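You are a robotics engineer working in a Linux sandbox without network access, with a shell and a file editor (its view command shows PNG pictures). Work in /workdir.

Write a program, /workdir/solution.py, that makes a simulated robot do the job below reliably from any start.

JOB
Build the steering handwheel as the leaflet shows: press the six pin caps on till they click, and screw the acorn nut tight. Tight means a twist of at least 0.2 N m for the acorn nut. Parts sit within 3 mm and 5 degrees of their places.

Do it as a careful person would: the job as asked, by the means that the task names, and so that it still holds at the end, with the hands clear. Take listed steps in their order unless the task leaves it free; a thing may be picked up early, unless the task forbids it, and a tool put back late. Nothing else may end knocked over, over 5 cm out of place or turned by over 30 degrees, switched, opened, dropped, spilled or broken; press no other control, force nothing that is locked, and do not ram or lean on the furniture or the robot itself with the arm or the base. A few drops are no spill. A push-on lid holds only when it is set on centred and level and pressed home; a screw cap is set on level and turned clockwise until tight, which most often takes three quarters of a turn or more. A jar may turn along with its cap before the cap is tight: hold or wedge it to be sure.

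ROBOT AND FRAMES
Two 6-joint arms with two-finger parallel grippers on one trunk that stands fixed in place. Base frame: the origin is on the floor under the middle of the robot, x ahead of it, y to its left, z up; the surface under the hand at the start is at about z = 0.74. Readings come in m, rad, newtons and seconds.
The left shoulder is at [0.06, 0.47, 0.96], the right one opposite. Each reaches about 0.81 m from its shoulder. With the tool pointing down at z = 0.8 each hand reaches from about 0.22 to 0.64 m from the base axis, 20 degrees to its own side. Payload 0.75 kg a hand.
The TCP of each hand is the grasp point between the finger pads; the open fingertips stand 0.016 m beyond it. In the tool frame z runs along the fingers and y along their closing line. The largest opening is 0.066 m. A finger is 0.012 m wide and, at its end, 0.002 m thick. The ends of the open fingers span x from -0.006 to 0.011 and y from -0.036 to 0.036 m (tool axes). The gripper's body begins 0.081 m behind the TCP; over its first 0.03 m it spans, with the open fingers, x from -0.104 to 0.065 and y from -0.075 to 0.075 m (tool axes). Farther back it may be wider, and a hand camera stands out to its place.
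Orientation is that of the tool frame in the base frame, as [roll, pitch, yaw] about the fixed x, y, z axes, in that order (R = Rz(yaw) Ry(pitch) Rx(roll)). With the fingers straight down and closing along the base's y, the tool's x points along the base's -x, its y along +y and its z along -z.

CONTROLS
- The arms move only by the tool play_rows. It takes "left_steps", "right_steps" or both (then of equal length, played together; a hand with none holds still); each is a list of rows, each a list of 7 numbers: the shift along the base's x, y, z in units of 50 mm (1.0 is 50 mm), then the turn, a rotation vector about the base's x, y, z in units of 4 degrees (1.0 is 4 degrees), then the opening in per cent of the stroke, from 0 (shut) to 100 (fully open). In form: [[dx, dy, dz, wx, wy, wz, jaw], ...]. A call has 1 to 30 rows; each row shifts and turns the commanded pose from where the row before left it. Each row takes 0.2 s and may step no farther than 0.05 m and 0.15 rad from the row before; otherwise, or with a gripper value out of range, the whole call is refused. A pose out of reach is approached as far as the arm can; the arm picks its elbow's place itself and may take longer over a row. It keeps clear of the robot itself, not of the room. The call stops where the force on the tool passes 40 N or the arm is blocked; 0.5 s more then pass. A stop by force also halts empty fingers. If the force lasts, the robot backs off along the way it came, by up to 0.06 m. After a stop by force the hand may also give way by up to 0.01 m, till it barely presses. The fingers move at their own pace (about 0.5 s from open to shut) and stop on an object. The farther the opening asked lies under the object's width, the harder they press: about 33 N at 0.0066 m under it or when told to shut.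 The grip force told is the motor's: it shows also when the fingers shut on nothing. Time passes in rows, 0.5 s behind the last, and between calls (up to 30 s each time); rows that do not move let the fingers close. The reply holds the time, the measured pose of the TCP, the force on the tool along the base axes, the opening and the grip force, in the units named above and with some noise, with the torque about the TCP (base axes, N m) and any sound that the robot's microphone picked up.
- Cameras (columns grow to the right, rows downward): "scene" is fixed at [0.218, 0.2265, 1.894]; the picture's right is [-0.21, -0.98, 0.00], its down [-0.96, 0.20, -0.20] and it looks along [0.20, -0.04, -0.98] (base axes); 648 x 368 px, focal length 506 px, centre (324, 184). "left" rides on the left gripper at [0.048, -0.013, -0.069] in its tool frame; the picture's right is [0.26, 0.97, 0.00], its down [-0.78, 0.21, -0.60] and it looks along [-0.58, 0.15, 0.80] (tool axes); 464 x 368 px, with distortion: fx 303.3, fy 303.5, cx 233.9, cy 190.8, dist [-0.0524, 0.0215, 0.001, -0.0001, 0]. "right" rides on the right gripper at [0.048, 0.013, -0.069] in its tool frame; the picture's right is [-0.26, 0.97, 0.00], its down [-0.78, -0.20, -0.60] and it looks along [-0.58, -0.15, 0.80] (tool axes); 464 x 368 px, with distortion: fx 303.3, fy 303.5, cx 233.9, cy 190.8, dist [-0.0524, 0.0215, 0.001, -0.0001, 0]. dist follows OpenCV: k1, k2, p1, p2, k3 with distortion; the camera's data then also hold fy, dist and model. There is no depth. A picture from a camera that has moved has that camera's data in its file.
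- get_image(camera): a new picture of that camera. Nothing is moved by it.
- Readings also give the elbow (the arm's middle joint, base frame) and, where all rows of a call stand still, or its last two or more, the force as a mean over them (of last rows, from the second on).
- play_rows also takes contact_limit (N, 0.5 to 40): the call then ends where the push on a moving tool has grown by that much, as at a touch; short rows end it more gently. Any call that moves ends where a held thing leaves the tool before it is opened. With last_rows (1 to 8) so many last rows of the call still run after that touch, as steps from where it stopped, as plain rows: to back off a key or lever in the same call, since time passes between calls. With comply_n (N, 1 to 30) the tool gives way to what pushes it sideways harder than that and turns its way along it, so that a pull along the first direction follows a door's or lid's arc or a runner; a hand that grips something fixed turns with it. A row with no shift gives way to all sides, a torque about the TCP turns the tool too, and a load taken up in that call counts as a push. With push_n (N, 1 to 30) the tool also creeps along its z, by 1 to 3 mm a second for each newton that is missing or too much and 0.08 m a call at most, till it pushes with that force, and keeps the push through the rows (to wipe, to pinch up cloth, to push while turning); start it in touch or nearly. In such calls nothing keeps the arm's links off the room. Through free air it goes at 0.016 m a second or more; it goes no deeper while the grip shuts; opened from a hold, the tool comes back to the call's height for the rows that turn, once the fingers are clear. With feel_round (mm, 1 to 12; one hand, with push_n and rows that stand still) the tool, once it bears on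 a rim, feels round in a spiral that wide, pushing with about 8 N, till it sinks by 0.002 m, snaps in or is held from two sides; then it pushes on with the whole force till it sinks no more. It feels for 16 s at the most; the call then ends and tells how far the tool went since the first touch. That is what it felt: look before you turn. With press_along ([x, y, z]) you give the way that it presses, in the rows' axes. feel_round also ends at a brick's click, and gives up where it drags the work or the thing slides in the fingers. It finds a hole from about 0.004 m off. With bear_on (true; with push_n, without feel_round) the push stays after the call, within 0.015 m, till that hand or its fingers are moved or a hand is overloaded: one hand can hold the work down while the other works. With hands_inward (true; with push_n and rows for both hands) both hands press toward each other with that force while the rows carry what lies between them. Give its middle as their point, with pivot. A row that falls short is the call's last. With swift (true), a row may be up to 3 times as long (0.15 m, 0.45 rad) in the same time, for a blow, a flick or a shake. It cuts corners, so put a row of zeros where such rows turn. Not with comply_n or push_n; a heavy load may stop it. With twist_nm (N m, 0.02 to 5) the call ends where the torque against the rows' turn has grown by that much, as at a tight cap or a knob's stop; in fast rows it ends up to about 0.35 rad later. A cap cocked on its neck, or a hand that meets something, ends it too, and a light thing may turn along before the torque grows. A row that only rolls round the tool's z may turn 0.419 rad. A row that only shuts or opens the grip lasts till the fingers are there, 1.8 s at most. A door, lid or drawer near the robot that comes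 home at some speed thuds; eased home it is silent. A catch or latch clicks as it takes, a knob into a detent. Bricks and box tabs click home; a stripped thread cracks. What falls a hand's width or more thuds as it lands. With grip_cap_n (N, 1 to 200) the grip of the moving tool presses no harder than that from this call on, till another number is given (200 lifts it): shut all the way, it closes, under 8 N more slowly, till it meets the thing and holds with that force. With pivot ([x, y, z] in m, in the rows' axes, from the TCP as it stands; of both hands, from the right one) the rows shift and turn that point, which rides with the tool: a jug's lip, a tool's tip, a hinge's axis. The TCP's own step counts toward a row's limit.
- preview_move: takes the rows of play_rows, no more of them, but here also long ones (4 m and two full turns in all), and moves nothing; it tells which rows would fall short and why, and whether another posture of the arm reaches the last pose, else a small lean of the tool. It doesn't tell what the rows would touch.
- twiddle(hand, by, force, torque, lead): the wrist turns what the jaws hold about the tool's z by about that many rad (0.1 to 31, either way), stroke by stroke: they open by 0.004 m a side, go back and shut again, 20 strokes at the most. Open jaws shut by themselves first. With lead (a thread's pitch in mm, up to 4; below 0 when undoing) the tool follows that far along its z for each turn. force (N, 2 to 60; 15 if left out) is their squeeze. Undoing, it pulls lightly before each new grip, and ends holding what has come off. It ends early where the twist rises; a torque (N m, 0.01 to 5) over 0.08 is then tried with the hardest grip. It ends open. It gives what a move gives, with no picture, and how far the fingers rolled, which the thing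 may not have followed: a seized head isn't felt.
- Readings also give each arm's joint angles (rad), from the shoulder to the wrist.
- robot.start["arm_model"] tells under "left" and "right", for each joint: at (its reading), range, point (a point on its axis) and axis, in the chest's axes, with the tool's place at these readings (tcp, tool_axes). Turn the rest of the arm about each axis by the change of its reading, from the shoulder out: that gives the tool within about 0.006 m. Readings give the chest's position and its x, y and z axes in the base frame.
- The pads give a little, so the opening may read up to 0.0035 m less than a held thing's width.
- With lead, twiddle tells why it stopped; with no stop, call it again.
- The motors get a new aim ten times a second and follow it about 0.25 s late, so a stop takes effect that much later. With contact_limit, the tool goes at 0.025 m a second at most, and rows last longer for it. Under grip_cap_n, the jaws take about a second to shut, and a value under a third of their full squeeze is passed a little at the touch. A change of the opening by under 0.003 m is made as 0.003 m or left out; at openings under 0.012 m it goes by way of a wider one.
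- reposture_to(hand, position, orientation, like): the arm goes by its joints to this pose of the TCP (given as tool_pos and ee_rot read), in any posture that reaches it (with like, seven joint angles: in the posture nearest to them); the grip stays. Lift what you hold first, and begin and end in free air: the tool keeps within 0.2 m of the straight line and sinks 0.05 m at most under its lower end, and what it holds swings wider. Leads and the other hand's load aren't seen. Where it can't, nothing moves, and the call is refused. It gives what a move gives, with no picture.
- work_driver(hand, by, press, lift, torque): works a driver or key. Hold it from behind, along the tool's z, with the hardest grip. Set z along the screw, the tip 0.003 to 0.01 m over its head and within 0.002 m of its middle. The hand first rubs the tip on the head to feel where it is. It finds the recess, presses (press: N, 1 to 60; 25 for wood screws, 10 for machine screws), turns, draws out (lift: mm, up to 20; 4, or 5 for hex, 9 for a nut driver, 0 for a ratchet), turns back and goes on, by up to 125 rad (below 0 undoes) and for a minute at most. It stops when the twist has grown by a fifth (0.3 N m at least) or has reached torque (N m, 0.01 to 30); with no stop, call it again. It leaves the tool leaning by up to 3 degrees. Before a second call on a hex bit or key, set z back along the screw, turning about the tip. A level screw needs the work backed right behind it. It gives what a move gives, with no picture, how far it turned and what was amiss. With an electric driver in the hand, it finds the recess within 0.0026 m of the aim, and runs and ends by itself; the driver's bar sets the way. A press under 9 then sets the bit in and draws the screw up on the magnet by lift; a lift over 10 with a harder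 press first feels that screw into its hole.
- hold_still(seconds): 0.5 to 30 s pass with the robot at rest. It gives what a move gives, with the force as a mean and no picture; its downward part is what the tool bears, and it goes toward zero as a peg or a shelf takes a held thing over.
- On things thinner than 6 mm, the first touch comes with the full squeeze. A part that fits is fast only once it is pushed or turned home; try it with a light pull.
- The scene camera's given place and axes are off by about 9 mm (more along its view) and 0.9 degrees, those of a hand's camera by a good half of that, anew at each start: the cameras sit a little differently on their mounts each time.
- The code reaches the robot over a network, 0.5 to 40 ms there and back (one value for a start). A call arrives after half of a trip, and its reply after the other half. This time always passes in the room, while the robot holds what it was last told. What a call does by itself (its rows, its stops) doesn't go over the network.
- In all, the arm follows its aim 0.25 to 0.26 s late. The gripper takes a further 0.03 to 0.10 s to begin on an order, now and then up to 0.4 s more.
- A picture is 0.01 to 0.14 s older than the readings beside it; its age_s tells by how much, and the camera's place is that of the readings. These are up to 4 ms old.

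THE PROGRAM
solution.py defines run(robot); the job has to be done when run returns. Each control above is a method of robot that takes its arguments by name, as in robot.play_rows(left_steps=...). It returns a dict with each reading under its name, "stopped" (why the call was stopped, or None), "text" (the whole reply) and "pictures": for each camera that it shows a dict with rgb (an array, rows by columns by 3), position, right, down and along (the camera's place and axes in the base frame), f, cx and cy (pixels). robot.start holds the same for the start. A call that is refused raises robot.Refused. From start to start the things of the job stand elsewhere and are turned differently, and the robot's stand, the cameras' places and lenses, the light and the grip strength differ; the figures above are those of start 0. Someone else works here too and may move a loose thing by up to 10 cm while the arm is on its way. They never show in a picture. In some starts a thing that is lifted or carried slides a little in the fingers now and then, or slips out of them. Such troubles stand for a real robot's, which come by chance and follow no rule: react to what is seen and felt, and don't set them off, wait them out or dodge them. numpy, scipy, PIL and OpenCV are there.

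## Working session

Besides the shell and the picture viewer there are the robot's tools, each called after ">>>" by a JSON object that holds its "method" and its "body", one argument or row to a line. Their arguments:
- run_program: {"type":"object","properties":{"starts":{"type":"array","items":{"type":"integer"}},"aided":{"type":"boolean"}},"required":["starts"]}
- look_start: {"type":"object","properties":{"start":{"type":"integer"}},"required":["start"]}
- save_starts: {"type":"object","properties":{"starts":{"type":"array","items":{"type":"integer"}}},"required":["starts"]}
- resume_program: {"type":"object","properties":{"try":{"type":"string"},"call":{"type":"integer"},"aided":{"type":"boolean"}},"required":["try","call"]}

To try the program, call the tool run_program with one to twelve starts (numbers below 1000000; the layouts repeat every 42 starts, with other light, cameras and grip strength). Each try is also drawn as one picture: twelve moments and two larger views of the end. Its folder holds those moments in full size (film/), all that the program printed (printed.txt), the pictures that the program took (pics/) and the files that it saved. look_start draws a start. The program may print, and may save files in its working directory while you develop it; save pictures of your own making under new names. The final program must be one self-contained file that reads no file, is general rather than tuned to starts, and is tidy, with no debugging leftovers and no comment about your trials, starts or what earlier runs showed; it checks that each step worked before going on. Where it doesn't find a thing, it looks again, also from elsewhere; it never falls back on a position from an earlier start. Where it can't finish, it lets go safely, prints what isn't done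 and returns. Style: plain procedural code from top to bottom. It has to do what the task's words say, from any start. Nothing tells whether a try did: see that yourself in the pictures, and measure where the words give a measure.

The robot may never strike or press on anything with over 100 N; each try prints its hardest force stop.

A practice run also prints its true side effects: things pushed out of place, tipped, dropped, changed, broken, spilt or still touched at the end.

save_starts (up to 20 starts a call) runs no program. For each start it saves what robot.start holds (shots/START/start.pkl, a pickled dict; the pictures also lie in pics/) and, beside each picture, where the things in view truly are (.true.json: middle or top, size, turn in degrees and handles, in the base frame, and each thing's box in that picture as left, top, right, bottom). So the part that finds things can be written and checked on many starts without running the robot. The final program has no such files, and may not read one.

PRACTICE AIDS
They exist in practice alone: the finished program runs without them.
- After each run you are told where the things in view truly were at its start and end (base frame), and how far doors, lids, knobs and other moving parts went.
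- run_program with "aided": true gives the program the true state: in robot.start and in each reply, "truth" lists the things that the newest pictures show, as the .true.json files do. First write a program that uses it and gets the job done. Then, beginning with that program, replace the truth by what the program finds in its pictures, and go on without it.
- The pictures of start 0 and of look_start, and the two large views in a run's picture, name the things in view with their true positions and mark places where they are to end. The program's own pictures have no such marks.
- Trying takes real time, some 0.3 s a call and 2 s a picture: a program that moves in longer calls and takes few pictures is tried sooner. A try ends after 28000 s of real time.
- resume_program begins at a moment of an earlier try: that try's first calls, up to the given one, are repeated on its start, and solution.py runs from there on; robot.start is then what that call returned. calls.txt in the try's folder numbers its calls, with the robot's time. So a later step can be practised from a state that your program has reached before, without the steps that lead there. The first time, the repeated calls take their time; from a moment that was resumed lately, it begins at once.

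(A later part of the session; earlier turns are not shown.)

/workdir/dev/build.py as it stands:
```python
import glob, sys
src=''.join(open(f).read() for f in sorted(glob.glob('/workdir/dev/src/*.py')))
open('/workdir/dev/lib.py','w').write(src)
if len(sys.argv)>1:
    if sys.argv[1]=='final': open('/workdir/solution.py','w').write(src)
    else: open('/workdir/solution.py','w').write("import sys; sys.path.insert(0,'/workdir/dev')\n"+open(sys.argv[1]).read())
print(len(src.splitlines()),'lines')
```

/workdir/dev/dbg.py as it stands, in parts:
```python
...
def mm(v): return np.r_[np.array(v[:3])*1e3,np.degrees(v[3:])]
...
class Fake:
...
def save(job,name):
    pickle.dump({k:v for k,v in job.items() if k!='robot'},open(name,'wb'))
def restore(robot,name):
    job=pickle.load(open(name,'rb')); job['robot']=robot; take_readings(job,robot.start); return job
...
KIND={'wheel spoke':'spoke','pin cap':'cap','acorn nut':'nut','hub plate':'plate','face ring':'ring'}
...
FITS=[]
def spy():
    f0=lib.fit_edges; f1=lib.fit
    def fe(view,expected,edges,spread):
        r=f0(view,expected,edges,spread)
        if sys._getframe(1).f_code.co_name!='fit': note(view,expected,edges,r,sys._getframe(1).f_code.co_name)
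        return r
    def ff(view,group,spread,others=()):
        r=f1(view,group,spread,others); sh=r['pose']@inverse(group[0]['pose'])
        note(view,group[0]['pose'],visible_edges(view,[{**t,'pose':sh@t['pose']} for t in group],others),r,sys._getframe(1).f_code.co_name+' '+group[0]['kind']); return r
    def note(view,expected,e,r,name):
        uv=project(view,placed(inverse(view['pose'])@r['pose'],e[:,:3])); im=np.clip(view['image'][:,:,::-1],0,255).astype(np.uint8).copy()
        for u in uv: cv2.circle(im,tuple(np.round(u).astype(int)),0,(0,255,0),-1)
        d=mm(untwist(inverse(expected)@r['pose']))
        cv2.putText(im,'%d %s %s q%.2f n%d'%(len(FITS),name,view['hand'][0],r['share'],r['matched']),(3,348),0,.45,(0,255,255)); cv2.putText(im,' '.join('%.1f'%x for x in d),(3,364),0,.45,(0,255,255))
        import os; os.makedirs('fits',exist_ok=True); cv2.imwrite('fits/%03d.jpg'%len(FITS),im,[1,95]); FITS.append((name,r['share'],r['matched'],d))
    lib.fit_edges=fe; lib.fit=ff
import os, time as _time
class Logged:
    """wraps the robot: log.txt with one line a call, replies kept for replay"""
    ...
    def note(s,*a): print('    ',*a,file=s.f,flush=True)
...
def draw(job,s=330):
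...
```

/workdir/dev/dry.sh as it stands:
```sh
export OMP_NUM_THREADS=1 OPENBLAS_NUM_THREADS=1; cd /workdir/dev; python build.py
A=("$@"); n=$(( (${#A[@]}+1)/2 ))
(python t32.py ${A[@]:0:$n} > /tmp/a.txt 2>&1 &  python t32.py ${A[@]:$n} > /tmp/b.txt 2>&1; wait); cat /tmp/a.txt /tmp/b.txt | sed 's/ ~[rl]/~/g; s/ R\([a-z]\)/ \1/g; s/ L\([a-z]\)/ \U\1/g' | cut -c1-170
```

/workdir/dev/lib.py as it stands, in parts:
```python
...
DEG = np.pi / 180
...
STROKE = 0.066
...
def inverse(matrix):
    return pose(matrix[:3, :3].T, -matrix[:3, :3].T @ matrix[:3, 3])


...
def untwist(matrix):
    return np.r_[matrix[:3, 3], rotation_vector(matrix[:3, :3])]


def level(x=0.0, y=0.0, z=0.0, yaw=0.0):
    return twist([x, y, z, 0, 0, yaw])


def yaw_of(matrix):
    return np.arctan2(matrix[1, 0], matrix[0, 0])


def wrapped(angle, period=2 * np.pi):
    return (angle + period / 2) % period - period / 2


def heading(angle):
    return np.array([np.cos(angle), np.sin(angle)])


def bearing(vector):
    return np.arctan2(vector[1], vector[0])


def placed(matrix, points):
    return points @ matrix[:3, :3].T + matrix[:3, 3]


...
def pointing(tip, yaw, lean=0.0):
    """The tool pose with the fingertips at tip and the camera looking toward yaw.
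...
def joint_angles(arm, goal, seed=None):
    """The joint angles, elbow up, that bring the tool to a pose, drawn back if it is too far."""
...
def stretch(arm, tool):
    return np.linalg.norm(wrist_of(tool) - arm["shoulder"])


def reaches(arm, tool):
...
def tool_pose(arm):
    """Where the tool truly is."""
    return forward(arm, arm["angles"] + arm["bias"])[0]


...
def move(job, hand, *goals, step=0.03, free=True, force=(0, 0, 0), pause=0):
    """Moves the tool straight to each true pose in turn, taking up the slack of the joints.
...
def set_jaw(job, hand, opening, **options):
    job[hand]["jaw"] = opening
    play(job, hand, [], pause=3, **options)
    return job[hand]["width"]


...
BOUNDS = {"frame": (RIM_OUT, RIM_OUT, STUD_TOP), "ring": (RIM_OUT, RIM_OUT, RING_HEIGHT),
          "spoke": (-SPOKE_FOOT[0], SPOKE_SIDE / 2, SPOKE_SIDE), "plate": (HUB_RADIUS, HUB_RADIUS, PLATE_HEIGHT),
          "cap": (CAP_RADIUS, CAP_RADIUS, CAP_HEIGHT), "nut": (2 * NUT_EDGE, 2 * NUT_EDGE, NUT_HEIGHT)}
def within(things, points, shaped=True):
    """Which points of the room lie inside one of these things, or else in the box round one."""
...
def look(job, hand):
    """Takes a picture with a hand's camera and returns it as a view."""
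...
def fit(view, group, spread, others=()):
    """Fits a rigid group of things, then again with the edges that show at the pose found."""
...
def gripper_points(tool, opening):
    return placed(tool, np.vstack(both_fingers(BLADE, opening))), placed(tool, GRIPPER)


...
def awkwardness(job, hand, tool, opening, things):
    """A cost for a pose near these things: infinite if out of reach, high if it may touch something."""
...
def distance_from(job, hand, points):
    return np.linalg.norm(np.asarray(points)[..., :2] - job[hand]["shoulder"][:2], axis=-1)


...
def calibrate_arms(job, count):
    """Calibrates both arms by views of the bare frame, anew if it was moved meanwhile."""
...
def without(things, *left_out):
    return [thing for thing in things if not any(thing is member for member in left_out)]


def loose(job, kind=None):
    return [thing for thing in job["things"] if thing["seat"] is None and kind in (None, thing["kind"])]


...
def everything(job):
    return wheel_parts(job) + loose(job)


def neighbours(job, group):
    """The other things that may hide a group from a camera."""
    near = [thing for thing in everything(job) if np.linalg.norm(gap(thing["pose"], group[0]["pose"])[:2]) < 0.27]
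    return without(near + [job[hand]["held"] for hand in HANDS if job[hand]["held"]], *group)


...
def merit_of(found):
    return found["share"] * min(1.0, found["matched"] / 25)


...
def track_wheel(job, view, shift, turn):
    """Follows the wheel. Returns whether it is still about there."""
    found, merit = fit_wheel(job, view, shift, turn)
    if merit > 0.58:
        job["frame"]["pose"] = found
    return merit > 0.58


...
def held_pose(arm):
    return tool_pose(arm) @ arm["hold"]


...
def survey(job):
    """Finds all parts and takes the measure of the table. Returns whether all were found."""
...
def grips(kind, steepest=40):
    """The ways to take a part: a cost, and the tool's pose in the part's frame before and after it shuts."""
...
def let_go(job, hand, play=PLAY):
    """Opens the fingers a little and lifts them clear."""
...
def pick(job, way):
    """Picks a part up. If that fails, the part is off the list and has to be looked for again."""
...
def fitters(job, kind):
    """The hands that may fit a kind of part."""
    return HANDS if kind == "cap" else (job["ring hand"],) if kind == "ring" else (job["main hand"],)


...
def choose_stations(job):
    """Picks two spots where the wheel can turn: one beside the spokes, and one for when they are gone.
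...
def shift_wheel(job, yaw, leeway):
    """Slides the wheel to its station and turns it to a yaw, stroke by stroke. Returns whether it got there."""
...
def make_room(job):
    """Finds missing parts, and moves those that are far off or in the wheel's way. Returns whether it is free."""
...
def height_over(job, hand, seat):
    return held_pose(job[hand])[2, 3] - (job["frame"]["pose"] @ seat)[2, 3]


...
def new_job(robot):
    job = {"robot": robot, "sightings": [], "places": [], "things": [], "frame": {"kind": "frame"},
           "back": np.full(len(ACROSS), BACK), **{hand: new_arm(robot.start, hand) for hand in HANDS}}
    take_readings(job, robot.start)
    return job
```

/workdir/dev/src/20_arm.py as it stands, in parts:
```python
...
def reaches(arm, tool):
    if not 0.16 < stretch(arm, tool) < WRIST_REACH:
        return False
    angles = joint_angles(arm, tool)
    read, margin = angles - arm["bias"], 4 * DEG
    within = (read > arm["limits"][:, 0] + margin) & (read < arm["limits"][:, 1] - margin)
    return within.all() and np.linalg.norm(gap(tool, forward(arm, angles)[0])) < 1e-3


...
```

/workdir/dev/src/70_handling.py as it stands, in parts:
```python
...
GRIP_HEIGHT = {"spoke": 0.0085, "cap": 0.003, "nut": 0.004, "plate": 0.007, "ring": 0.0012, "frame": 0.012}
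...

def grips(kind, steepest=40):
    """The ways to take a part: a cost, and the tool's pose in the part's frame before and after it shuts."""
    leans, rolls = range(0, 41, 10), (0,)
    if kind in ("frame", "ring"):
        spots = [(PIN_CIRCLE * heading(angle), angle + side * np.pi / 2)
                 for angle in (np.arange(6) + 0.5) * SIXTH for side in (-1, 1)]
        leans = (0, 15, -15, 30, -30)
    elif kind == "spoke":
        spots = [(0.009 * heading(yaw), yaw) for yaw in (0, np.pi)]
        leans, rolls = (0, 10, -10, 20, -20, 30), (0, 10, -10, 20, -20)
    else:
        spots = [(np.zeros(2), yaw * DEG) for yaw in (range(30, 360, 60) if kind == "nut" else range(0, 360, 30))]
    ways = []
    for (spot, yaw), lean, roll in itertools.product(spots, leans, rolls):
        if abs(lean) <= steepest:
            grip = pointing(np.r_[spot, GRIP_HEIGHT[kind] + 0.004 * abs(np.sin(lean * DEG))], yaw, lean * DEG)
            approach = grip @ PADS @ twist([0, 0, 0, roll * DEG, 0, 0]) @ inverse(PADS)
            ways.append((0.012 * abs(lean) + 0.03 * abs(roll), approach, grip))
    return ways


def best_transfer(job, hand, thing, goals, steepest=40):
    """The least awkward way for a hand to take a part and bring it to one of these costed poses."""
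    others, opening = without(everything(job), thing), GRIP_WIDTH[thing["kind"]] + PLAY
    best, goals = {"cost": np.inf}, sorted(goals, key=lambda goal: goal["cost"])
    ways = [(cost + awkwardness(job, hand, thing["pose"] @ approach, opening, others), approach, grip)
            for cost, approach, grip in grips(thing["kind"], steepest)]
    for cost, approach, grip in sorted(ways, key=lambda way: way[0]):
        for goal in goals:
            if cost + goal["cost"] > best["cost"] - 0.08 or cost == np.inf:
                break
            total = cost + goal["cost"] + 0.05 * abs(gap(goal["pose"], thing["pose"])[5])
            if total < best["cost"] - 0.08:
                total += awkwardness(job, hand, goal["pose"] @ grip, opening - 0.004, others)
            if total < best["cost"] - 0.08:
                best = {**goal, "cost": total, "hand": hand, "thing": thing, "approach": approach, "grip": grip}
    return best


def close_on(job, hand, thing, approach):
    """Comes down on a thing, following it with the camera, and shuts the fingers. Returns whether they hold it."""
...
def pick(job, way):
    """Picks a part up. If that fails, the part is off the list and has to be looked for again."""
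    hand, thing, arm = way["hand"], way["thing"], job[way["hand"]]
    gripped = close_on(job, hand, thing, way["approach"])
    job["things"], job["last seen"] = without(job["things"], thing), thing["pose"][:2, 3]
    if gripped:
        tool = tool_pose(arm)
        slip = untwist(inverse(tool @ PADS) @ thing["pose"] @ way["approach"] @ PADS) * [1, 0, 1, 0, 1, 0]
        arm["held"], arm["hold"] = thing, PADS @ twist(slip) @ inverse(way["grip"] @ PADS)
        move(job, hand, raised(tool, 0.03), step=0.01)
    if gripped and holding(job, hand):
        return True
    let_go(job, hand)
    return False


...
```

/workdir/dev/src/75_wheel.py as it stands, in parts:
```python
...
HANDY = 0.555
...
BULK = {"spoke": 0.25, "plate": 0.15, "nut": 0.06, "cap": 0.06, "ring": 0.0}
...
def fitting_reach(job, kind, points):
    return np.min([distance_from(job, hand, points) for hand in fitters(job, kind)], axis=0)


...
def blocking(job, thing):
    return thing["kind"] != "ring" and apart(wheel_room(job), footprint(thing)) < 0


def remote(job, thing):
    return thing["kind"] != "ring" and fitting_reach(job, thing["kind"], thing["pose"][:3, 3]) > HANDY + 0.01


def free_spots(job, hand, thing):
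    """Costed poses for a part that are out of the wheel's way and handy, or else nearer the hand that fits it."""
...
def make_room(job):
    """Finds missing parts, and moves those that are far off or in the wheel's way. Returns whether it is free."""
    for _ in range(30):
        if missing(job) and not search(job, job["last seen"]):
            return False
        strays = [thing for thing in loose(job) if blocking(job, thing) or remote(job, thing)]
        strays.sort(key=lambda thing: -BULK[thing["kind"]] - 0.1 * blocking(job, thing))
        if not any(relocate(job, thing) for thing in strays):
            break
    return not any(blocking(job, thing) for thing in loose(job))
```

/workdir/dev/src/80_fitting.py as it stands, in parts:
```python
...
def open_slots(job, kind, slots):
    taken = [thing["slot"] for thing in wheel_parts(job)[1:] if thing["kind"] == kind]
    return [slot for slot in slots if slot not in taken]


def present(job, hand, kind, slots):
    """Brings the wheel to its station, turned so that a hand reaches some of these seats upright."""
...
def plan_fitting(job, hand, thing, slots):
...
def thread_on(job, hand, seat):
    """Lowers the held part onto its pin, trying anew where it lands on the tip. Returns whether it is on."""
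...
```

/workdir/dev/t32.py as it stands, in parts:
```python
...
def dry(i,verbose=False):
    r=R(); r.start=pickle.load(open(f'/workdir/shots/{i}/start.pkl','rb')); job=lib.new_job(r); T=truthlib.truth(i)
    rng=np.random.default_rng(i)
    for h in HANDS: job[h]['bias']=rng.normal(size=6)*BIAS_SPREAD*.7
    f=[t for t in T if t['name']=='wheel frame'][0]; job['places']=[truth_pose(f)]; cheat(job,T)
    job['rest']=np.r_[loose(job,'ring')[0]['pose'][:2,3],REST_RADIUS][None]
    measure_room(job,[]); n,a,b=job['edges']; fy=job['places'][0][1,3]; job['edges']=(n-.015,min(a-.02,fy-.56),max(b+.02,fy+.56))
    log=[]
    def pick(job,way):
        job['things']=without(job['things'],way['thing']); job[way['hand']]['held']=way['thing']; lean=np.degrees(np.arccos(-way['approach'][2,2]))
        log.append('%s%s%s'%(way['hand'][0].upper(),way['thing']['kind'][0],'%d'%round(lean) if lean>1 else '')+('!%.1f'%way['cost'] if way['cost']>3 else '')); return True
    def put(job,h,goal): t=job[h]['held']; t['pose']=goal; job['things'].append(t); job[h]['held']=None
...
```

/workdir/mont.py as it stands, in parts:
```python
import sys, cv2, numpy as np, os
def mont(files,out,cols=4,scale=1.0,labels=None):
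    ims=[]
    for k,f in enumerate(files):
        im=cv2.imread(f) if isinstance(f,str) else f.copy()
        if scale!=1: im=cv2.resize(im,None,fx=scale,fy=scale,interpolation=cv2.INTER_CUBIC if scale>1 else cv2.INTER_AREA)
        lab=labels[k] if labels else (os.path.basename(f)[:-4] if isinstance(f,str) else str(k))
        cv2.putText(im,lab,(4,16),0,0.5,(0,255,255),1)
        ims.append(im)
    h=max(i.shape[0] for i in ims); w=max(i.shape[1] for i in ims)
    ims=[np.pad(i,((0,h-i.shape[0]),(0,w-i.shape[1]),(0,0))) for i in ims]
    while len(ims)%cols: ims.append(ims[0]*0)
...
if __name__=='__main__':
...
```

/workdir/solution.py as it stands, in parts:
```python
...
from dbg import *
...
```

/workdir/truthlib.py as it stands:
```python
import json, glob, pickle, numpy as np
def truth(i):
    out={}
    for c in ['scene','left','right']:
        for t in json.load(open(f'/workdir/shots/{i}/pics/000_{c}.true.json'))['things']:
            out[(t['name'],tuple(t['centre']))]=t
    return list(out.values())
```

View /tmp/m.png

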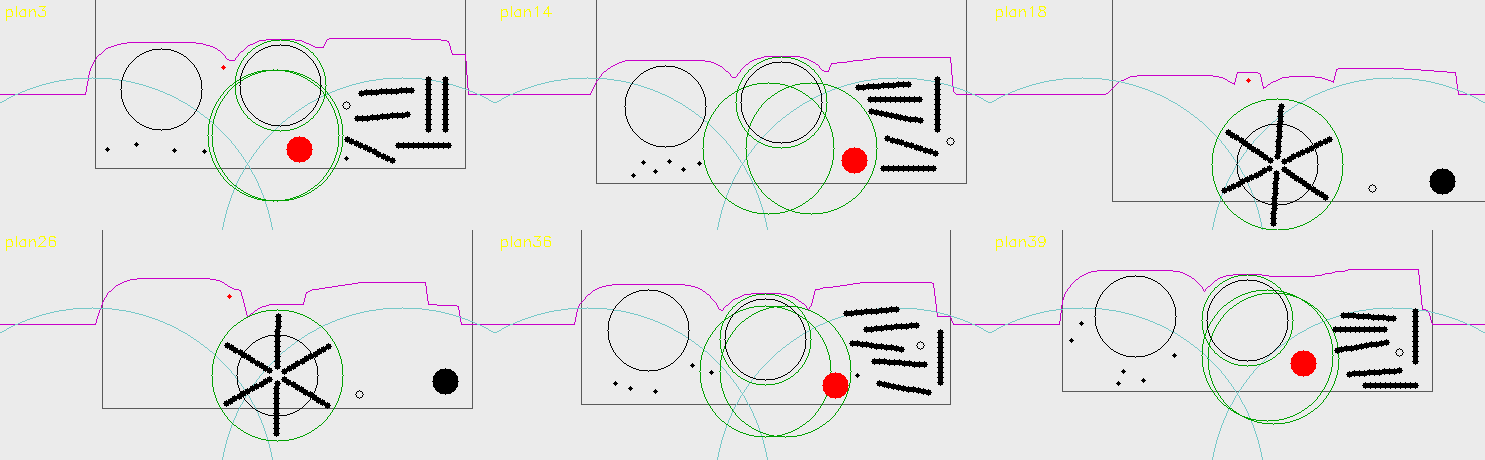

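```bash
cd /workdir/dev; python - <<'EOF'
p='src/75_wheel.py'; s=open(p).read()
s=s.replace('''def remote(job, thing):
    return thing["kind"] != "ring" and fitting_reach(job, thing["kind"], thing["pose"][:3, 3]) > HANDY + 0.01
''','''def remote(job, thing):
    """Whether a part, and every other loose one of its kind, is too far for the hands that may fit it."""
    reach = min(fitting_reach(job, thing["kind"], twin["pose"][:3, 3]) for twin in loose(job, thing["kind"]))
    return thing["kind"] != "ring" and reach > HANDY + 0.01
''')
s=s.replace('''strays.sort(key=lambda thing: -BULK[thing["kind"]] - 0.1 * blocking(job, thing))''','''strays.sort(key=lambda thing: (not blocking(job, thing), -BOUNDS[thing["kind"]][1] * (BULK[thing["kind"]] > 0.1)))''')
open(p,'w').write(s)
p='src/70_handling.py'; s=open(p).read()
s=s.replace('leans, rolls = range(0, 41, 10), (0,)','leans, rolls = (0, 10, 20, 30, 38, 45), (0,)').replace('steepest=40','steepest=45')
s=s.replace('''            grip = pointing(np.r_[spot, GRIP_HEIGHT[kind] + 0.004 * abs(np.sin(lean * DEG))], yaw, lean * DEG)
''','''            slant = 0.004 * np.sin(lean * DEG)
            grip = pointing(np.r_[spot + slant * heading(yaw), GRIP_HEIGHT[kind] + abs(slant)], yaw, lean * DEG)
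''')
open(p,'w').write(s)
EOF
bash dry.sh $(seq 0 41) > /tmp/all.txt; grep -E 'FAIL|!|45' /tmp/all.txt; grep -c OK /tmp/all.txt; cd /tmp;  python /workdir/mont.py m.png 3 1 $(cat a.txt b.txt | grep FAIL | awk '{print "plan"$1".png"}' | head -12)
```

```text
0 OK D49/63 D62/50 15s p s30 C C |~ s N45!3.2~ s~ s s~ s s10~ s | n~ R C C~ C C~ C C38 C p n
3 FAIL D67/54 D68/54 12s p c C N n20 |~ s s~ s s10 s s20~ s s20 s | R15 C c~ C10~ C10~ C10~ NOWAYcap
4 OK D65/54 D65/54 11s p C n |~ s s~ s s~ s s10 s | R C~ C~ C~ C~ C C45~ C p n
6 OK D72/45 D62/53 10s p n |~ s s s s s s14 s | C C C~ R C C~ C C~ C C38 C p n
11 OK D71/41 D67/45 18s p s C n |~ s s s s s s10 | C~ R~ C~ C~ C~ C~ C~ C p n
12 OK D79/37 D70/43 19s p s c |~ n45 s s s s s10 s10 | C10~ R30 c~ C10~ C10~ C10~ C10~ C10 p n
18 OK D68/43 D66/45 13s p c C10 n |~ s s s s s s10 | C~ R~ C c~ C~ C c38 c p n
20 OK D68/43 D62/49 12s p C C n |~ s s s s s s10 |~ R C C~ C C c45 c C45~ C p n
26 FAIL D69/49 D66/52 14s p C10 C n45 |~ s s~ s s s s10~ s |~ R C~ C~ C~ C C30~ C~ NOWAYcap
27 OK D58/53 D62/50 12s p C10 C c n45 |~15 s s~ s s s s10~ s |~ R C C~ C C c~ C p n
40
```

```bash
cd /workdir/dev; cat > t34.py <<'EOF'
from t32 import *
import t32
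J=[]; nj=lib.new_job
lib.new_job=lambda r:(J.append(nj(r)),J[-1])[1]
for i in (3,26):
    dry(i); job=J[-1]; th=loose(job,'cap')[0]; print(th['pose'][:2,3],[distance_from(job,h,th['pose'][:3,3]) for h in HANDS],np.interp(th['pose'][1,3]+np.array([-.06,-.03,0,.03,.06]),ACROSS,job['back']),job['frame']['pose'][:2,3])
    h='left'; arm=job[h]; print(np.degrees(arm['bias']))
    for c,a,g in grips('cap'):
        T=th['pose']@a
        if stretch(arm,T)<.6: f,b=gripper_points(T,.03); print(round(c/.012),round(np.degrees(bearing(T[:2,2]))),'%.3f'%stretch(arm,T),reaches(arm,T),'%.3f'%(b[:,2].min()-TABLE),awkwardness(job,h,T,.03,without(everything(job),th)),np.degrees(joint_angles(arm,T)))
EOF
python t34.py
```

```text
3 FAIL D67/54 D68/54 10s Rp Rc Lc Ln Rn20 | ~r Rs Rs ~r Rs Rs10 Rs Rs20 ~r Rs Rs20 Rs | Lr15 Lc Rc ~r Lc10 ~r Lc10 ~r Lc10 ~r NOWAYcap
[0.65 0.07] [np.float64(0.7075249960248754), np.float64(0.7973478663669954)] [0.7  0.67 0.68 0.71 0.72] [ 0.44 -0.09]
[ 2.14 -1.79  0.35 -1.59 -0.79 -0.38]
38 -49 0.587 False 0.029 inf [ 31.07  68.92  39.62  18.62  36.35 -29.54]
45 -49 0.570 False 0.018 inf [ 30.47  65.26  50.67  33.17  24.24 -44.18]
38 -19 0.587 False 0.029 inf [ 37.49  69.04  39.37 -19.09  36.64  30.26]
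45 -19 0.570 False 0.018 inf [ 38.12  65.36  50.46 -33.77  24.62  45.04]
26 FAIL D69/49 D66/52 11s Rp Lc10 Lc Rn45 | ~r Rs Rs ~r Rs Rs Rs Rs10 ~r Rs | ~r Lr Lc ~r Lc ~r Lc ~r Lc Lc30 ~r Lc ~r NOWAYcap
[0.65 0.06] [np.float64(0.7181436068085547), np.float64(0.7880420293359993)] [0.59 0.67 0.68 0.7  0.7 ] [ 0.41 -0.09]
[-2.02 -2.11  0.97  4.38  2.33 -0.75]
38 -49 0.597 False 0.029 inf [ 32.29  73.36  30.5   15.82  40.46 -25.53]
45 -49 0.580 False 0.018 inf [ 31.73  68.08  44.76  28.27  26.3  -38.19]
38 -19 0.599 False 0.029 inf [ 38.6   74.3   28.59 -17.87  42.2   29.07]
45 -19 0.582 False 0.018 inf [ 39.25  68.69  43.49 -31.1   28.23  42.58]
```

```bash
cd /workdir/dev; python - <<'EOF'
p='src/20_arm.py'; s=open(p).read()
s=s.replace('read, margin = angles - arm["bias"], 4 * DEG','read, margin = angles - arm["bias"], SLACK + np.array([4, 0.4, 4, 4, 4, 4]) * DEG')
s=s.replace('''    within = (read > arm["limits"][:, 0] + margin) & (read < arm["limits"][:, 1] - margin)
    return within.all() and''','''    in_range = (read > arm["limits"][:, 0] + margin) & (read < arm["limits"][:, 1] - margin)
    return in_range.all() and''')
open(p,'w').write(s)
p='src/70_handling.py'; s=open(p).read()
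s=s.replace('(0, 10, 20, 30, 38, 45)','(0, 10, 20, 30, 38, 44, 48)').replace('steepest=45','steepest=48')
s=s.replace('''    best, goals = {"cost"''','''    if thing["kind"] in ROUND:
        thing["pose"] = level(*thing["pose"][:3, 3], bearing(thing["pose"][:3, 3] - job[hand]["shoulder"]))
    best, goals = {"cost"''')
s=s.replace('''"thing": thing, "approach": approach, "grip": grip}''','''"thing": thing, "from": thing["pose"],
                        "approach": approach, "grip": grip}''')
s=s.replace('''    gripped = close_on(job, hand, thing, way["approach"])''','''    thing["pose"] = way["from"]
    gripped = close_on(job, hand, thing, way["approach"])''')
open(p,'w').write(s)
p='t32.py'; s=open(p).read()
s=s.replace("rng.normal(size=6)*BIAS_SPREAD*.7","rng.uniform(-1,1,size=6)*np.array([2,1,1,5.5,3,3])*DEG").replace("way['approach'][2,2]))","way['approach'][2,2].clip(-1,1)))")
open(p,'w').write(s)
EOF
bash dry.sh 0 3 4 12 18 20 26 27
```

```text
1630 lines
0 OK D49/63 D62/50 11s p s30 C C |~ s N44!3.2~ s~ s s~ s s10~ s | n~ R C C~ C C~ C C48 C p n
3 OK D67/54 D68/54 10s p c C10 n48 |~ s s~ s s10 s s20~ s s20 s | R15 C c~ C10~ C10~ C10 C38~ C10 p n
4 OK D65/54 D65/54 9s p C n |~ s s~ s s~ s s10 s | R C~ C~ C~ C~ C C44~ C p n
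12 OK D79/37 D70/43 14s p s c |~ n44 s s s s s10 s10 | C10~ R30 c~ C10~ C10~ C10~ C10~ C10 p n
18 OK D68/43 D66/45 8s p c C10 n |~ s s s s s s10 | C~ R~ C c~ C~ C c38 c p n
20 OK D68/43 D62/49 7s p C C n |~ s s s s s s10 |~ R C C~ C C c48 c C38~ C p n
26 FAIL D69/49 D66/52 11s p C10 C n44 |~ s s~ s s s s10~ s |~ R C~ C~ C~ C C30~ C~ NOWAYcap
27 OK D58/53 D62/50 9s p C10 C c n44 |~15 s s~ s s s s10~ s |~ R C C~ C C c~ C p n
```

```bash
cd /workdir/dev; cat >> src/80_fitting.py <<'EOF'


def seat_error(job, view, thing):
    """How far a part is seen to lie off its seat, in the seat's axes; None if it is not seen there."""
    if not track_wheel(job, view, 0.002, 1 * DEG):
        return None
    seat = job["frame"]["pose"] @ thing["seat"]
    spin = {"spoke": 1, "ring": 0.3, "nut": 20}.get(thing["kind"], 0)
    spread = (0.001, 0.001, 0.004, 1.5 * DEG, 1.5 * DEG, spin * DEG)
    found = fit(view, [{**thing, "pose": seat}], spread, neighbours(job, [{**thing, "pose": seat}]))
    return untwist(inverse(seat) @ found["pose"]) if merit_of(found) > 0.5 else None
EOF
cat >> dbg.py <<'EOF'
def true_of(job,thing):
    tr=[t for t in job['robot'].truth or [] if KIND.get(t['name'],t['name'].split()[-1])==thing['kind']]
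    c=placed(thing['pose'],np.array([-.0077*(thing['kind']=='spoke'),0,BOUNDS[thing['kind']][2]/2]))
    if not tr: return 'no truth'
    t=min(tr,key=lambda t:np.linalg.norm(np.array(t['centre'])-c)); per={'spoke':360,'cap':1e-9,'plate':1e-9}.get(thing['kind'],60)
    return 'true-est %s yaw %.0f tilt %s'%(np.round((np.array(t['centre'])-c)*1e3).astype(int),wrapped(t['yaw']-np.degrees(yaw_of(thing['pose'])),per),t['tilt'])
def trace():
    import functools
    def wrap(name,after):
        f=getattr(lib,name)
        def g(job,*a,**k):
            r=f(job,*a,**k)
            try: s=after(job,r,*a,**k)
            except Exception as e: s='trace error %r'%e
            job['robot'].note(name,s); return r
        setattr(lib,name,g)
    last=lambda:'#%d q%.2f n%d d%s'%(len(FITS)-1,*FITS[-1][1:3],FITS[-1][3].round(1)) if FITS else ''
    wrap('track',lambda job,r,v,t,*a:'%s %s %s %s'%(t['kind'],r,last(),true_of(job,t)))
    wrap('track_wheel',lambda job,r,*a:'%s %s %s'%(r,last(),true_of(job,job['frame'])))
    wrap('track_held',lambda job,r,v,h,*a:'%s %s %s'%(r,last(),true_of(job,job[h]['held'])))
    wrap('confirm',lambda job,r,t:'%s %s %s %s'%(t['kind'],r,last(),true_of(job,t)))
    wrap('pick',lambda job,r,w:'%s %s %s cost %.1f lean %.0f'%(w['thing']['kind'],w['hand'],r,w['cost'],np.degrees(np.arccos(-w['approach'][2,2].clip(-1,1)))))
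    wrap('height_over',lambda job,r,h,seat:'%s'%mm(untwist(inverse(job['frame']['pose']@seat)@held_pose(job[h]))).round(1))
    wrap('seat_error',lambda job,r,v,t:'%s %s %s'%(t['kind'],None if r is None else mm(r).round(1),last()))
    for n in ('thread_on','shift_wheel','make_room','search','find_wheel','survey','calibrate_arms','relocate'): wrap(n,lambda job,r,*a:str(r))
    wrap('best_stroke',lambda job,r,ch:'%s share %.2f of %s'%(r[0],r[2],mm(ch).round()))
def mark(job,tag):
    n=job['robot'].n; save(job,'job_%s.pkl'%tag); print('mark',tag,n,'t=%.0f'%job['reply']['time'],flush=True); job['robot'].note('MARK',tag,n)
EOF
sed -i 's/^    lib.fit_edges=fe; lib.fit=ff/    lib.fit_edges=fe; lib.fit=ff; lib.SPY=True/; s/        if sys._getframe(1).f_code.co_name!=.fit.: note/        if sys._getframe(1).f_code.co_name!="fit": note/; s/^        r=f1(view,group,spread,others); sh=/        r=f1(view,group,spread,others)\n        if sys._getframe(2).f_code.co_name=="spot_parts": return r\n        sh=/' dbg.py
cat > p6.py <<'EOF'
from dbg import *
def run(robot):
    robot=Logged(robot); spy(); trace(); job=lib.new_job(robot); L=lib
    print(L.calibrate_arms(job,5)); print(L.survey(job),np.round(job['edges'],3)); mark(job,'survey')
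    L.choose_stations(job); print(job['stations']); print(L.make_room(job)); mark(job,'room')
    print(L.shift_wheel(job,yaw_of(job['frame']['pose']),.012)); print(L.calibrate_arms(job,3)); mark(job,'station')
    cv2.imwrite('plan.png',draw(job))
    for slots in ((0,2,4),(1,3,5)):
        while open_slots(job,'spoke',slots):
            sl=open_slots(job,'spoke',slots); h='right'
            if not (L.make_room(job) and L.present(job,h,'spoke',sl)): print('no room'); return
            th=min(loose(job,'spoke'),key=lambda t:distance_from(job,h,t['pose'][:3,3])); way=plan_fitting(job,h,th,sl)
            if not L.pick(job,way): print('pick failed'); continue
            ok=L.thread_on(job,h,way['seat']); 
            if not ok: print('thread failed'); return
            L.let_go(job,h,.01); set_jaw(job,h,STROKE); th.update(seat=way['seat'],slot=way['slot']); e=L.seat_error(job,look(job,h),th); job['things'].append(th)
            print(way['slot'],None if e is None else mm(e).round(1))
    mark(job,'spokes')
EOF
python build.py p6.py
```

```text
1641 lines
```

>>> {"method": "run_program", "body": {
  "starts": [1],
  "aided": true
}}

```text
start 1: the program ran to its end; ended at 616 s after 500 calls; force stops 0; side effects: none; picture: runs/015_start1/film.png
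truly, at the start (base frame, m): wheel frame middle [0.475, -0.08, 0.767], turned -90.0 degrees; wheel spoke middle [0.385, -0.423, 0.749], turned -89.0 degrees; wheel spoke middle [0.301, -0.405, 0.749], turned 82.0 degrees; wheel spoke middle [0.42, -0.446, 0.749], turned -90.0 degrees; wheel spoke middle [0.48, -0.377, 0.749], turned -88.0 degrees; wheel spoke middle [0.537, -0.372, 0.749], turned -92.0 degrees; wheel spoke middle [0.593, -0.418, 0.749], turned -81.0 degrees; face ring middle [0.496, 0.237, 0.758], turned -89.0 degrees; hub plate middle [0.322, -0.262, 0.748], turned -91.0 degrees; pin cap middle [0.464, 0.082, 0.748], turned 47.0 degrees; pin cap middle [0.453, 0.439, 0.748], turned -80.0 degrees; pin cap middle [0.327, 0.333, 0.748], turned -135.0 degrees; pin cap middle [0.322, 0.438, 0.748], turned 44.0 degrees; pin cap middle [0.323, 0.214, 0.748], turned 68.0 degrees; pin cap middle [0.307, -0.047, 0.748], turned -30.0 degrees; acorn nut middle [0.315, 0.066, 0.753], turned -111.0 degrees
truly, at the end (base frame, m): wheel frame middle [0.356, -0.116, 0.767], turned 149.0 degrees; wheel spoke middle [0.268, -0.165, 0.757], turned -151.0 degrees; wheel spoke middle [0.357, -0.015, 0.757], turned 89.0 degrees; wheel spoke middle [0.442, -0.168, 0.757], turned -31.0 degrees; wheel spoke middle [0.268, -0.064, 0.757], turned 149.0 degrees; wheel spoke middle [0.444, -0.067, 0.757], turned 29.0 degrees; wheel spoke middle [0.354, -0.217, 0.757], turned -91.0 degrees; face ring middle [0.496, 0.237, 0.758], turned -89.0 degrees; hub plate middle [0.328, -0.549, 0.748], turned -111.0 degrees; pin cap middle [0.464, 0.082, 0.748], turned 47.0 degrees; pin cap middle [0.453, 0.439, 0.748], turned -80.0 degrees; pin cap middle [0.327, 0.333, 0.748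], turned -135.0 degrees; pin cap middle [0.322, 0.438, 0.748], turned 44.0 degrees; pin cap middle [0.323, 0.214, 0.748], turned 68.0 degrees; pin cap middle [0.307, 0.138, 0.748], turned -26.0 degrees; acorn nut middle [0.479, -0.509, 0.753], turned -111.0 degrees
True
True [ 0.26 -0.67  0.5 ]
mark survey 91 t=141
[array([ 0.36, -0.12]), array([ 0.36, -0.07])]
True
mark room 171 t=230
True
True
mark station 208 t=291
4 [-0.2 -0.5  0.8 -0.1 -0.3 -0.1]
0 [ 0.1  0.4  0.2  0.1 -0.2  0.4]
2 [-0.5  0.3 -0.1 -0.5  1.4 -0. ]
5 [-0.4 -0.2  0.5  0.9 -0.4 -0. ]
3 [ 0.4 -0.5  1.1 -0.  -0.4 -0.5]
1 [-0.5 -0.5 -0.1  0.2 -0.8 -0.5]
mark spokes 500 t=616
```

View /workdir/runs/015_start1/film.png

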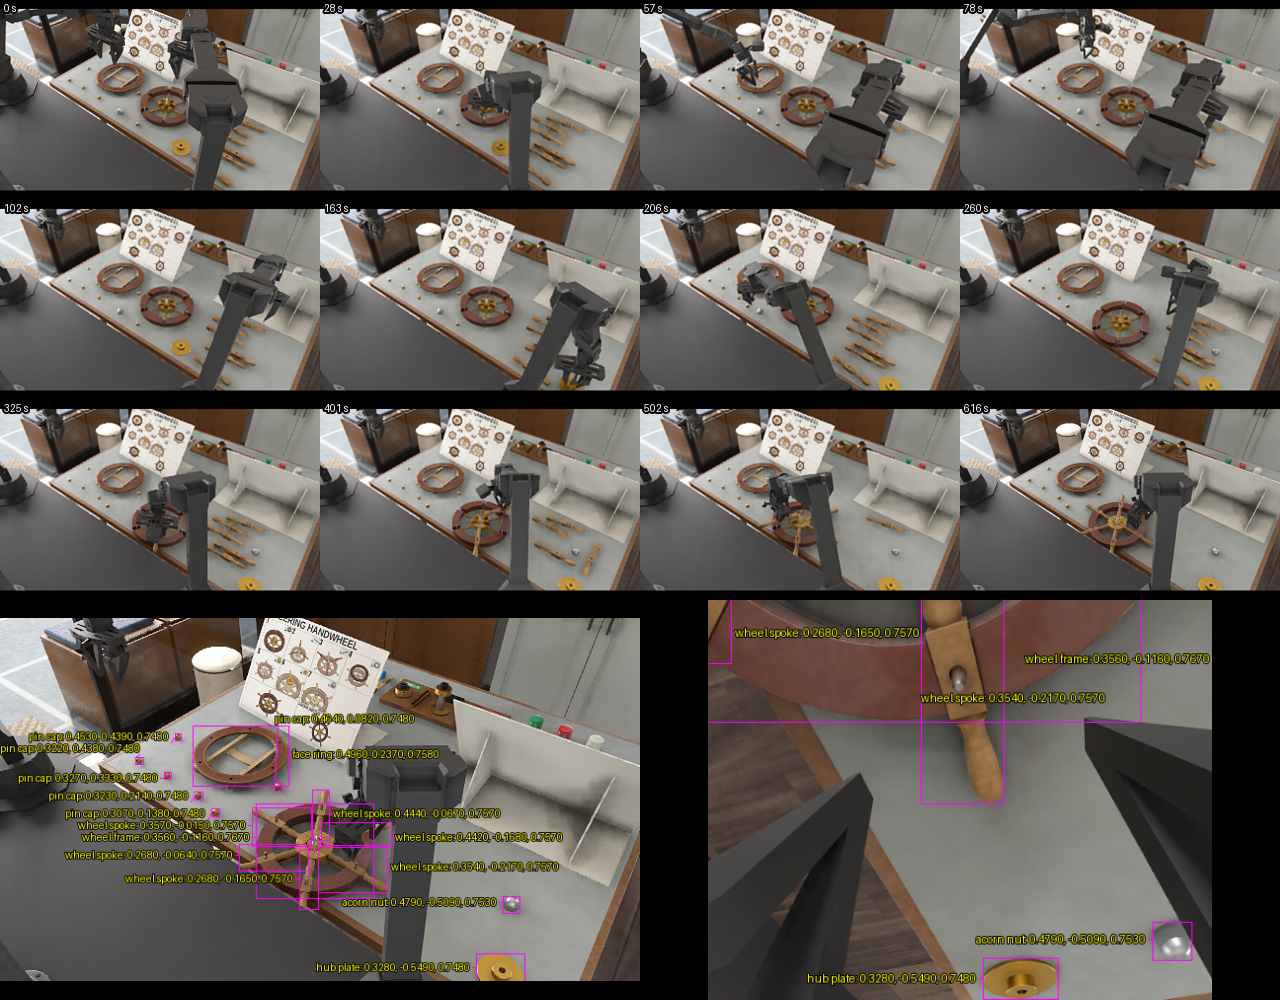

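```bash
cd /workdir/runs/015_start1; grep '^  ' log.txt | cut -c5-140 | head -90
```

```text
 calibrate_arms True
 confirm nut True #20 q0.59 n69 d[-1.4 -2.2  0.1 -0.   0.   0. ] true-est [5 2 0] yaw 1 tilt 0
 search True
 survey True
 MARK survey 91
 track plate True #21 q0.74 n93 d[ 1.   0.5 -0.8  0.1  0.1  0. ] true-est [6 0 0] yaw -0 tilt 0
 track plate True #22 q0.76 n92 d[-0.2 -1.  -0.4  0.1  0.  -0. ] true-est [6 1 0] yaw 0 tilt 0
 pick plate right True cost 0.1 lean 0
 track_held True #23 q0.77 n82 d[ 0.6 -0.  -0.3 -0.   0.   0. ] true-est [ 8  2 -1] yaw 0 tilt 0
 track plate True #24 q0.71 n90 d[ 0.5  0.7  0.8 -0.1 -0.1 -0. ] true-est [8 1 0] yaw 0 tilt 0
 relocate True
 track cap True #25 q0.72 n43 d[-2.4  1.9  0.6 -0.   0.  -0. ] true-est [6 0 0] yaw -0 tilt 0
 track cap True #26 q0.78 n47 d[-0.4 -0.5  1.2 -0.   0.  -0. ] true-est [6 0 0] yaw 0 tilt 0
 pick cap left True cost 0.2 lean 10
 track_held True #27 q0.95 n19 d[-0.2 -0.  -1.7  0.   1.1  0. ] true-est [ 5 -1 -1] yaw 0 tilt 0
 track cap True #28 q0.77 n46 d[ 1.1  0.6  0.6 -0.   0.   0. ] true-est [ 5 -1  0] yaw -0 tilt 0
 relocate True
 track nut True #29 q0.66 n66 d[-0.5  1.9 -0.4 -0.   0.   0.9] true-est [6 1 0] yaw 0 tilt 0
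 track nut True #30 q0.75 n73 d[-0.1 -0.1 -0.3  0.  -0.  -0.2] true-est [6 1 0] yaw 0 tilt 0
 pick nut right True cost 0.3 lean 10
 track_held True #31 q0.86 n50 d[ 0.2  0.1  0.1  0.1 -0.1 -0. ] true-est [ 9  2 -1] yaw 0 tilt 0
 track nut True #32 q0.71 n71 d[ 0.1 -0.2  0.9 -0.  -0.   0.2] true-est [8 2 0] yaw 1 tilt 0
 relocate True
 make_room True
 MARK room 171
 best_stroke right share 1.00 of [-109.  -39.   -0.    0.    0.   -0.]
 track_wheel True #33 q0.79 n293 d[-0.3  0.9  0.2 -0.   0.   0.2] true-est [6 0 0] yaw 0 tilt 0
 track_wheel True #34 q0.81 n194 d[ 0.2 -1.1  0.3 -0.  -0.  -0.1] true-est [6 1 0] yaw 0 tilt 0
 track_wheel True #35 q0.75 n314 d[-0.5  0.   0.5 -0.1  0.  -0.1] true-est [6 0 0] yaw 0 tilt 0
 shift_wheel True
 calibrate_arms True
 MARK station 208
 make_room True
 shift_wheel True
 track spoke True #45 q0.95 n100 d[ 0.3  1.4  1.1 -0.   0.   0.1] true-est [8 0 0] yaw 0 tilt 0
 track spoke True #46 q0.94 n100 d[-0.3  0.5  0.7  0.  -0.  -0. ] true-est [9 1 0] yaw 0 tilt 0
 pick spoke right True cost 1.0 lean 0
 track_held True #47 q0.83 n86 d[ 0.5  0.4 -1.2 -0.1  0.1 -0.1] true-est [ 6  0 -1] yaw 1 tilt 1
 track_wheel True #48 q0.79 n77 d[ 0.4  0.4  0.3 -0.  -0.  -0.1] true-est [6 1 0] yaw 1 tilt 0
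 track_held True #49 q0.88 n91 d[ 0.1  0.  -0.1 -0.   0.1  0. ] true-est [ 6 -1 -1] yaw 0 tilt 1
 track_wheel True #50 q0.82 n74 d[ 0.6 -0.5  0.5 -0.  -0.  -0.1] true-est [ 6  1 -1] yaw 1 tilt 0
 height_over [-0.2 -0.2 36.4 -0.1  0.6  0.1]
 height_over [-1.  -0.6 29.5 -0.3  0.7 -0.1]
 height_over [-1.  -0.6 29.5 -0.3  0.7 -0.1]
 height_over [-1.1 -0.3 12.6 -0.3  0.9 -0.1]
 thread_on True
 track_wheel True #51 q0.74 n125 d[ 0.3  0.3 -0.3 -0.  -0.   0.1] true-est [5 1 0] yaw 1 tilt 0
 seat_error spoke [-0.2 -0.5  0.8 -0.1 -0.3 -0.1] #52 q0.88 n102 d[-0.2 -0.5  0.8 -0.1 -0.3 -0.1]
 track spoke True #53 q0.93 n136 d[ 1.   0.   1.2 -0.  -0.  -0.1] true-est [7 1 0] yaw 1 tilt 0
 track spoke True #54 q0.90 n160 d[-0.1 -0.6  0.8 -0.  -0.1 -0.1] true-est [8 1 0] yaw 1 tilt 0
 pick spoke right True cost 0.2 lean 0
 track_held True #55 q0.93 n140 d[-0.2  0.2 -0.3  0.  -0.2 -0.4] true-est [ 8  2 -1] yaw 1 tilt 1
 track spoke True #56 q0.97 n142 d[ 0.3 -0.7  1.1  0.  -0.  -0.1] true-est [9 1 0] yaw 1 tilt 0
 relocate True
 make_room True
 shift_wheel True
 track spoke True #57 q0.92 n134 d[ 0.4 -3.8  0.  -0.  -0.1 -0.2] true-est [9 1 0] yaw 1 tilt 0
 track spoke True #58 q0.87 n154 d[ 0.3  0.6  1.   0.  -0.   0.1] true-est [9 1 0] yaw 1 tilt 0
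 pick spoke right True cost 1.1 lean 0
 track_held True #59 q0.86 n133 d[ 0.3  0.4 -1.5 -0.1  0.2  0.3] true-est [ 7  1 -1] yaw 1 tilt 0
 track_wheel True #60 q0.83 n324 d[-0.5  0.7  1.  -0.1 -0.1  0. ] true-est [ 6  0 -1] yaw 1 tilt 0
 track_held True #61 q0.84 n110 d[ 0.1  0.  -0.2 -0.   0.1  0.1] true-est [ 7  1 -1] yaw 1 tilt 0
 track_wheel True #62 q0.83 n278 d[-0.4 -0.5 -0.9 -0.1 -0.  -0.1] true-est [6 1 0] yaw 1 tilt 0
 height_over [-0.3  0.4 35.1  0.2  0.2 -0.3]
 height_over [ 1.1  0.5 34.4  0.3 -0.5 -0.3]
 track_held True #63 q0.85 n110 d[-0.1 -0.   0.1  0.  -0.  -0. ] true-est [ 7  2 -1] yaw 1 tilt 1
 track_wheel True #64 q0.80 n273 d[-0.  -0.1  0.3 -0.1 -0.1 -0. ] true-est [ 6  1 -1] yaw 1 tilt 0
 track_held True #65 q0.90 n117 d[-0. -0.  0. -0.  0.  0.] true-est [ 7  2 -1] yaw 1 tilt 0
 track_wheel True #66 q0.86 n306 d[-0.1  0.2 -0.4 -0.1 -0.  -0. ] true-est [6 0 0] yaw 1 tilt 0
 height_over [-0.2  0.5 39.   0.1  0.1 -0.2]
 height_over [ 0.7  0.5 28.   0.  -0.3  0.2]
 height_over [ 0.7  0.5 28.   0.  -0.3  0.2]
 height_over [ 0.5 -0.2 10.8  0.1 -0.4  0.1]
 thread_on True
 track_wheel True #67 q0.83 n817 d[ 0.  -0.  -0.  -0.1 -0.1  0. ] true-est [6 0 0] yaw 1 tilt 0
 seat_error spoke [ 0.1  0.4  0.2  0.1 -0.2  0.4] #68 q0.90 n153 d[ 0.1  0.4  0.2  0.1 -0.2  0.4]
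 make_room True
 shift_wheel True
 track spoke True #69 q0.90 n158 d[ 0.7 -0.4 -0.4  0.  -0.1  0. ] true-est [9 2 0] yaw 0 tilt 0
 track spoke True #70 q0.91 n134 d[-0.4  0.   1.1 -0.  -0.1 -0.3] true-est [9 1 0] yaw 1 tilt 0
 pick spoke right True cost 1.2 lean 0
 track_held True #71 q0.79 n124 d[ 0.1  0.3 -1.2  0.1  0.2  0.3] true-est [ 6  1 -1] yaw 1 tilt 1
 track_wheel True #72 q0.77 n317 d[ 0.1  0.2 -0.  -0.   0.   0.2] true-est [6 0 0] yaw 0 tilt 0
 track_held True #73 q0.77 n101 d[ 0.1  0.  -0.2  0.1  0.   0.1] true-est [ 5  0 -1] yaw 1 tilt 0
 track_wheel True #74 q0.80 n306 d[-0.2  0.1 -0.1 -0.  -0.   0. ] true-est [6 0 0] yaw 0 tilt 0
 height_over [-0.1  0.4 38.6 -0.1 -0.2  0.2]
 height_over [-0.1  0.5 28.8 -0.2 -0.3 -0.1]
 height_over [-0.1  0.5 28.8 -0.2 -0.3 -0.1]
 height_over [-0.3 -0.3 12.6 -0.3 -0.5 -0.2]
 thread_on True
```

```bash
cd /workdir/dev; cat > p7.py <<'EOF'
from dbg import *
def txt(job): return ' / '.join(l for l in job['reply']['text'].split('\n') if not l.startswith(('left_','right_','time','chest')))
def take(job,kind,slots):
    L=lib; sl=open_slots(job,kind,slots); L.make_room(job)
    h,th=min(itertools.product(fitters(job,kind),loose(job,kind)),key=lambda p:distance_from(job,p[0],p[1]['pose'][:3,3]))
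    print(kind,h,'present',L.present(job,h,kind,sl),end=' '); way=plan_fitting(job,h,th,sl)
    ok=L.pick(job,way); print('pick',ok,job[h]['width'],end=' '); ok=ok and L.thread_on(job,h,way['seat']); print('thread',ok,'h %.1f'%(1e3*height_over(job,h,way['seat'])))
    return ok,h,th,way
def done(job,h,th,way):
    lib.let_go(job,h,.01); set_jaw(job,h,STROKE); th.update(seat=way['seat'],slot=way['slot']); e=lib.seat_error(job,look(job,h),th); job['things'].append(th); print(' seat',None if e is None else mm(e).round(1))
def run(robot):
    robot=Logged(robot); spy(); trace(); job=restore(robot,'/workdir/runs/015_start1/job_spokes.pkl'); L=lib
    del job['stations'][0]
    ok,h,th,way=take(job,'ring',(0,))
    if not ok: return
    done(job,h,th,way); mark(job,'ring')
    for i in range(2):
        ok,h,th,way=take(job,'cap',range(6)); arm=job[h]
        if not ok: return
        t=tool_pose(arm)
        for F in (5,10,15,20,25):
            move(job,h,t,force=(0,0,-F),free=False,pause=2); print('  F',F,mm(untwist(inverse(job['frame']['pose']@way['seat'])@held_pose(arm))).round(1),job['reply'][h+'_ft_force'],txt(job))
            if 'click' in job['reply']['text']: break
        move(job,h,tool_pose(arm),free=False); done(job,h,th,way)
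    mark(job,'caps'); print(list(job['reply']))
    ok,h,th,way=take(job,'plate',(0,))
    if not ok: return
    done(job,h,th,way); mark(job,'plate')
    ok,h,th,way=take(job,'nut',(0,)); save(job,'job_nut.pkl'); pickle.dump(way['seat'],open('seat.pkl','wb')); print(robot.n, job['reply'][h+'_ft_force'])
EOF
python build.py p7.py
```

```text
1641 lines
```

>>> {"method": "resume_program", "body": {
  "try": "015_start1",
  "call": 500,
  "aided": true
}}

```text
start 1: the program ran to its end; ended at 684 s after 59 calls; force stops 0; side effects: none; picture: runs/016_start1/film.png
truly, at the start (base frame, m): wheel frame middle [0.475, -0.08, 0.767], turned -90.0 degrees; wheel spoke middle [0.385, -0.423, 0.749], turned -89.0 degrees; wheel spoke middle [0.301, -0.405, 0.749], turned 82.0 degrees; wheel spoke middle [0.42, -0.446, 0.749], turned -90.0 degrees; wheel spoke middle [0.48, -0.377, 0.749], turned -88.0 degrees; wheel spoke middle [0.537, -0.372, 0.749], turned -92.0 degrees; wheel spoke middle [0.593, -0.418, 0.749], turned -81.0 degrees; face ring middle [0.496, 0.237, 0.758], turned -89.0 degrees; hub plate middle [0.322, -0.262, 0.748], turned -91.0 degrees; pin cap middle [0.464, 0.082, 0.748], turned 47.0 degrees; pin cap middle [0.453, 0.439, 0.748], turned -80.0 degrees; pin cap middle [0.327, 0.333, 0.748], turned -135.0 degrees; pin cap middle [0.322, 0.438, 0.748], turned 44.0 degrees; pin cap middle [0.323, 0.214, 0.748], turned 68.0 degrees; pin cap middle [0.307, -0.047, 0.748], turned -30.0 degrees; acorn nut middle [0.315, 0.066, 0.753], turned -111.0 degrees
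truly, at the end (base frame, m): wheel frame middle [0.363, -0.086, 0.767], turned 152.0 degrees; wheel spoke middle [0.277, -0.14, 0.757], turned -148.0 degrees; wheel spoke middle [0.36, 0.014, 0.757], turned 92.0 degrees; wheel spoke middle [0.452, -0.135, 0.757], turned -28.0 degrees; wheel spoke middle [0.274, -0.038, 0.757], turned 152.0 degrees; wheel spoke middle [0.449, -0.034, 0.757], turned 32.0 degrees; wheel spoke middle [0.366, -0.188, 0.757], turned -88.0 degrees; face ring middle [0.491, 0.253, 0.758], turned -88.0 degrees; hub plate middle [0.328, -0.549, 0.748], turned -111.0 degrees; pin cap middle [0.354, 0.153, 0.748], turned 91.0 degrees; pin cap middle [0.453, 0.439, 0.748], turned -80.0 degrees; pin cap middle [0.327, 0.333, 0.748], turned -135.0 degrees; pin cap middle [0.322, 0.438, 0.748], turned 44.0 degrees; pin cap middle [0.323, 0.214, 0.748], turned 68.0 degrees; pin cap middle [0.307, 0.138, 0.748], turned -26.0 degrees; acorn nut middle [0.479, -0.509, 0.753], turned -111.0 degrees
ring left present True pick True 0.032 thread False h 52.3
```

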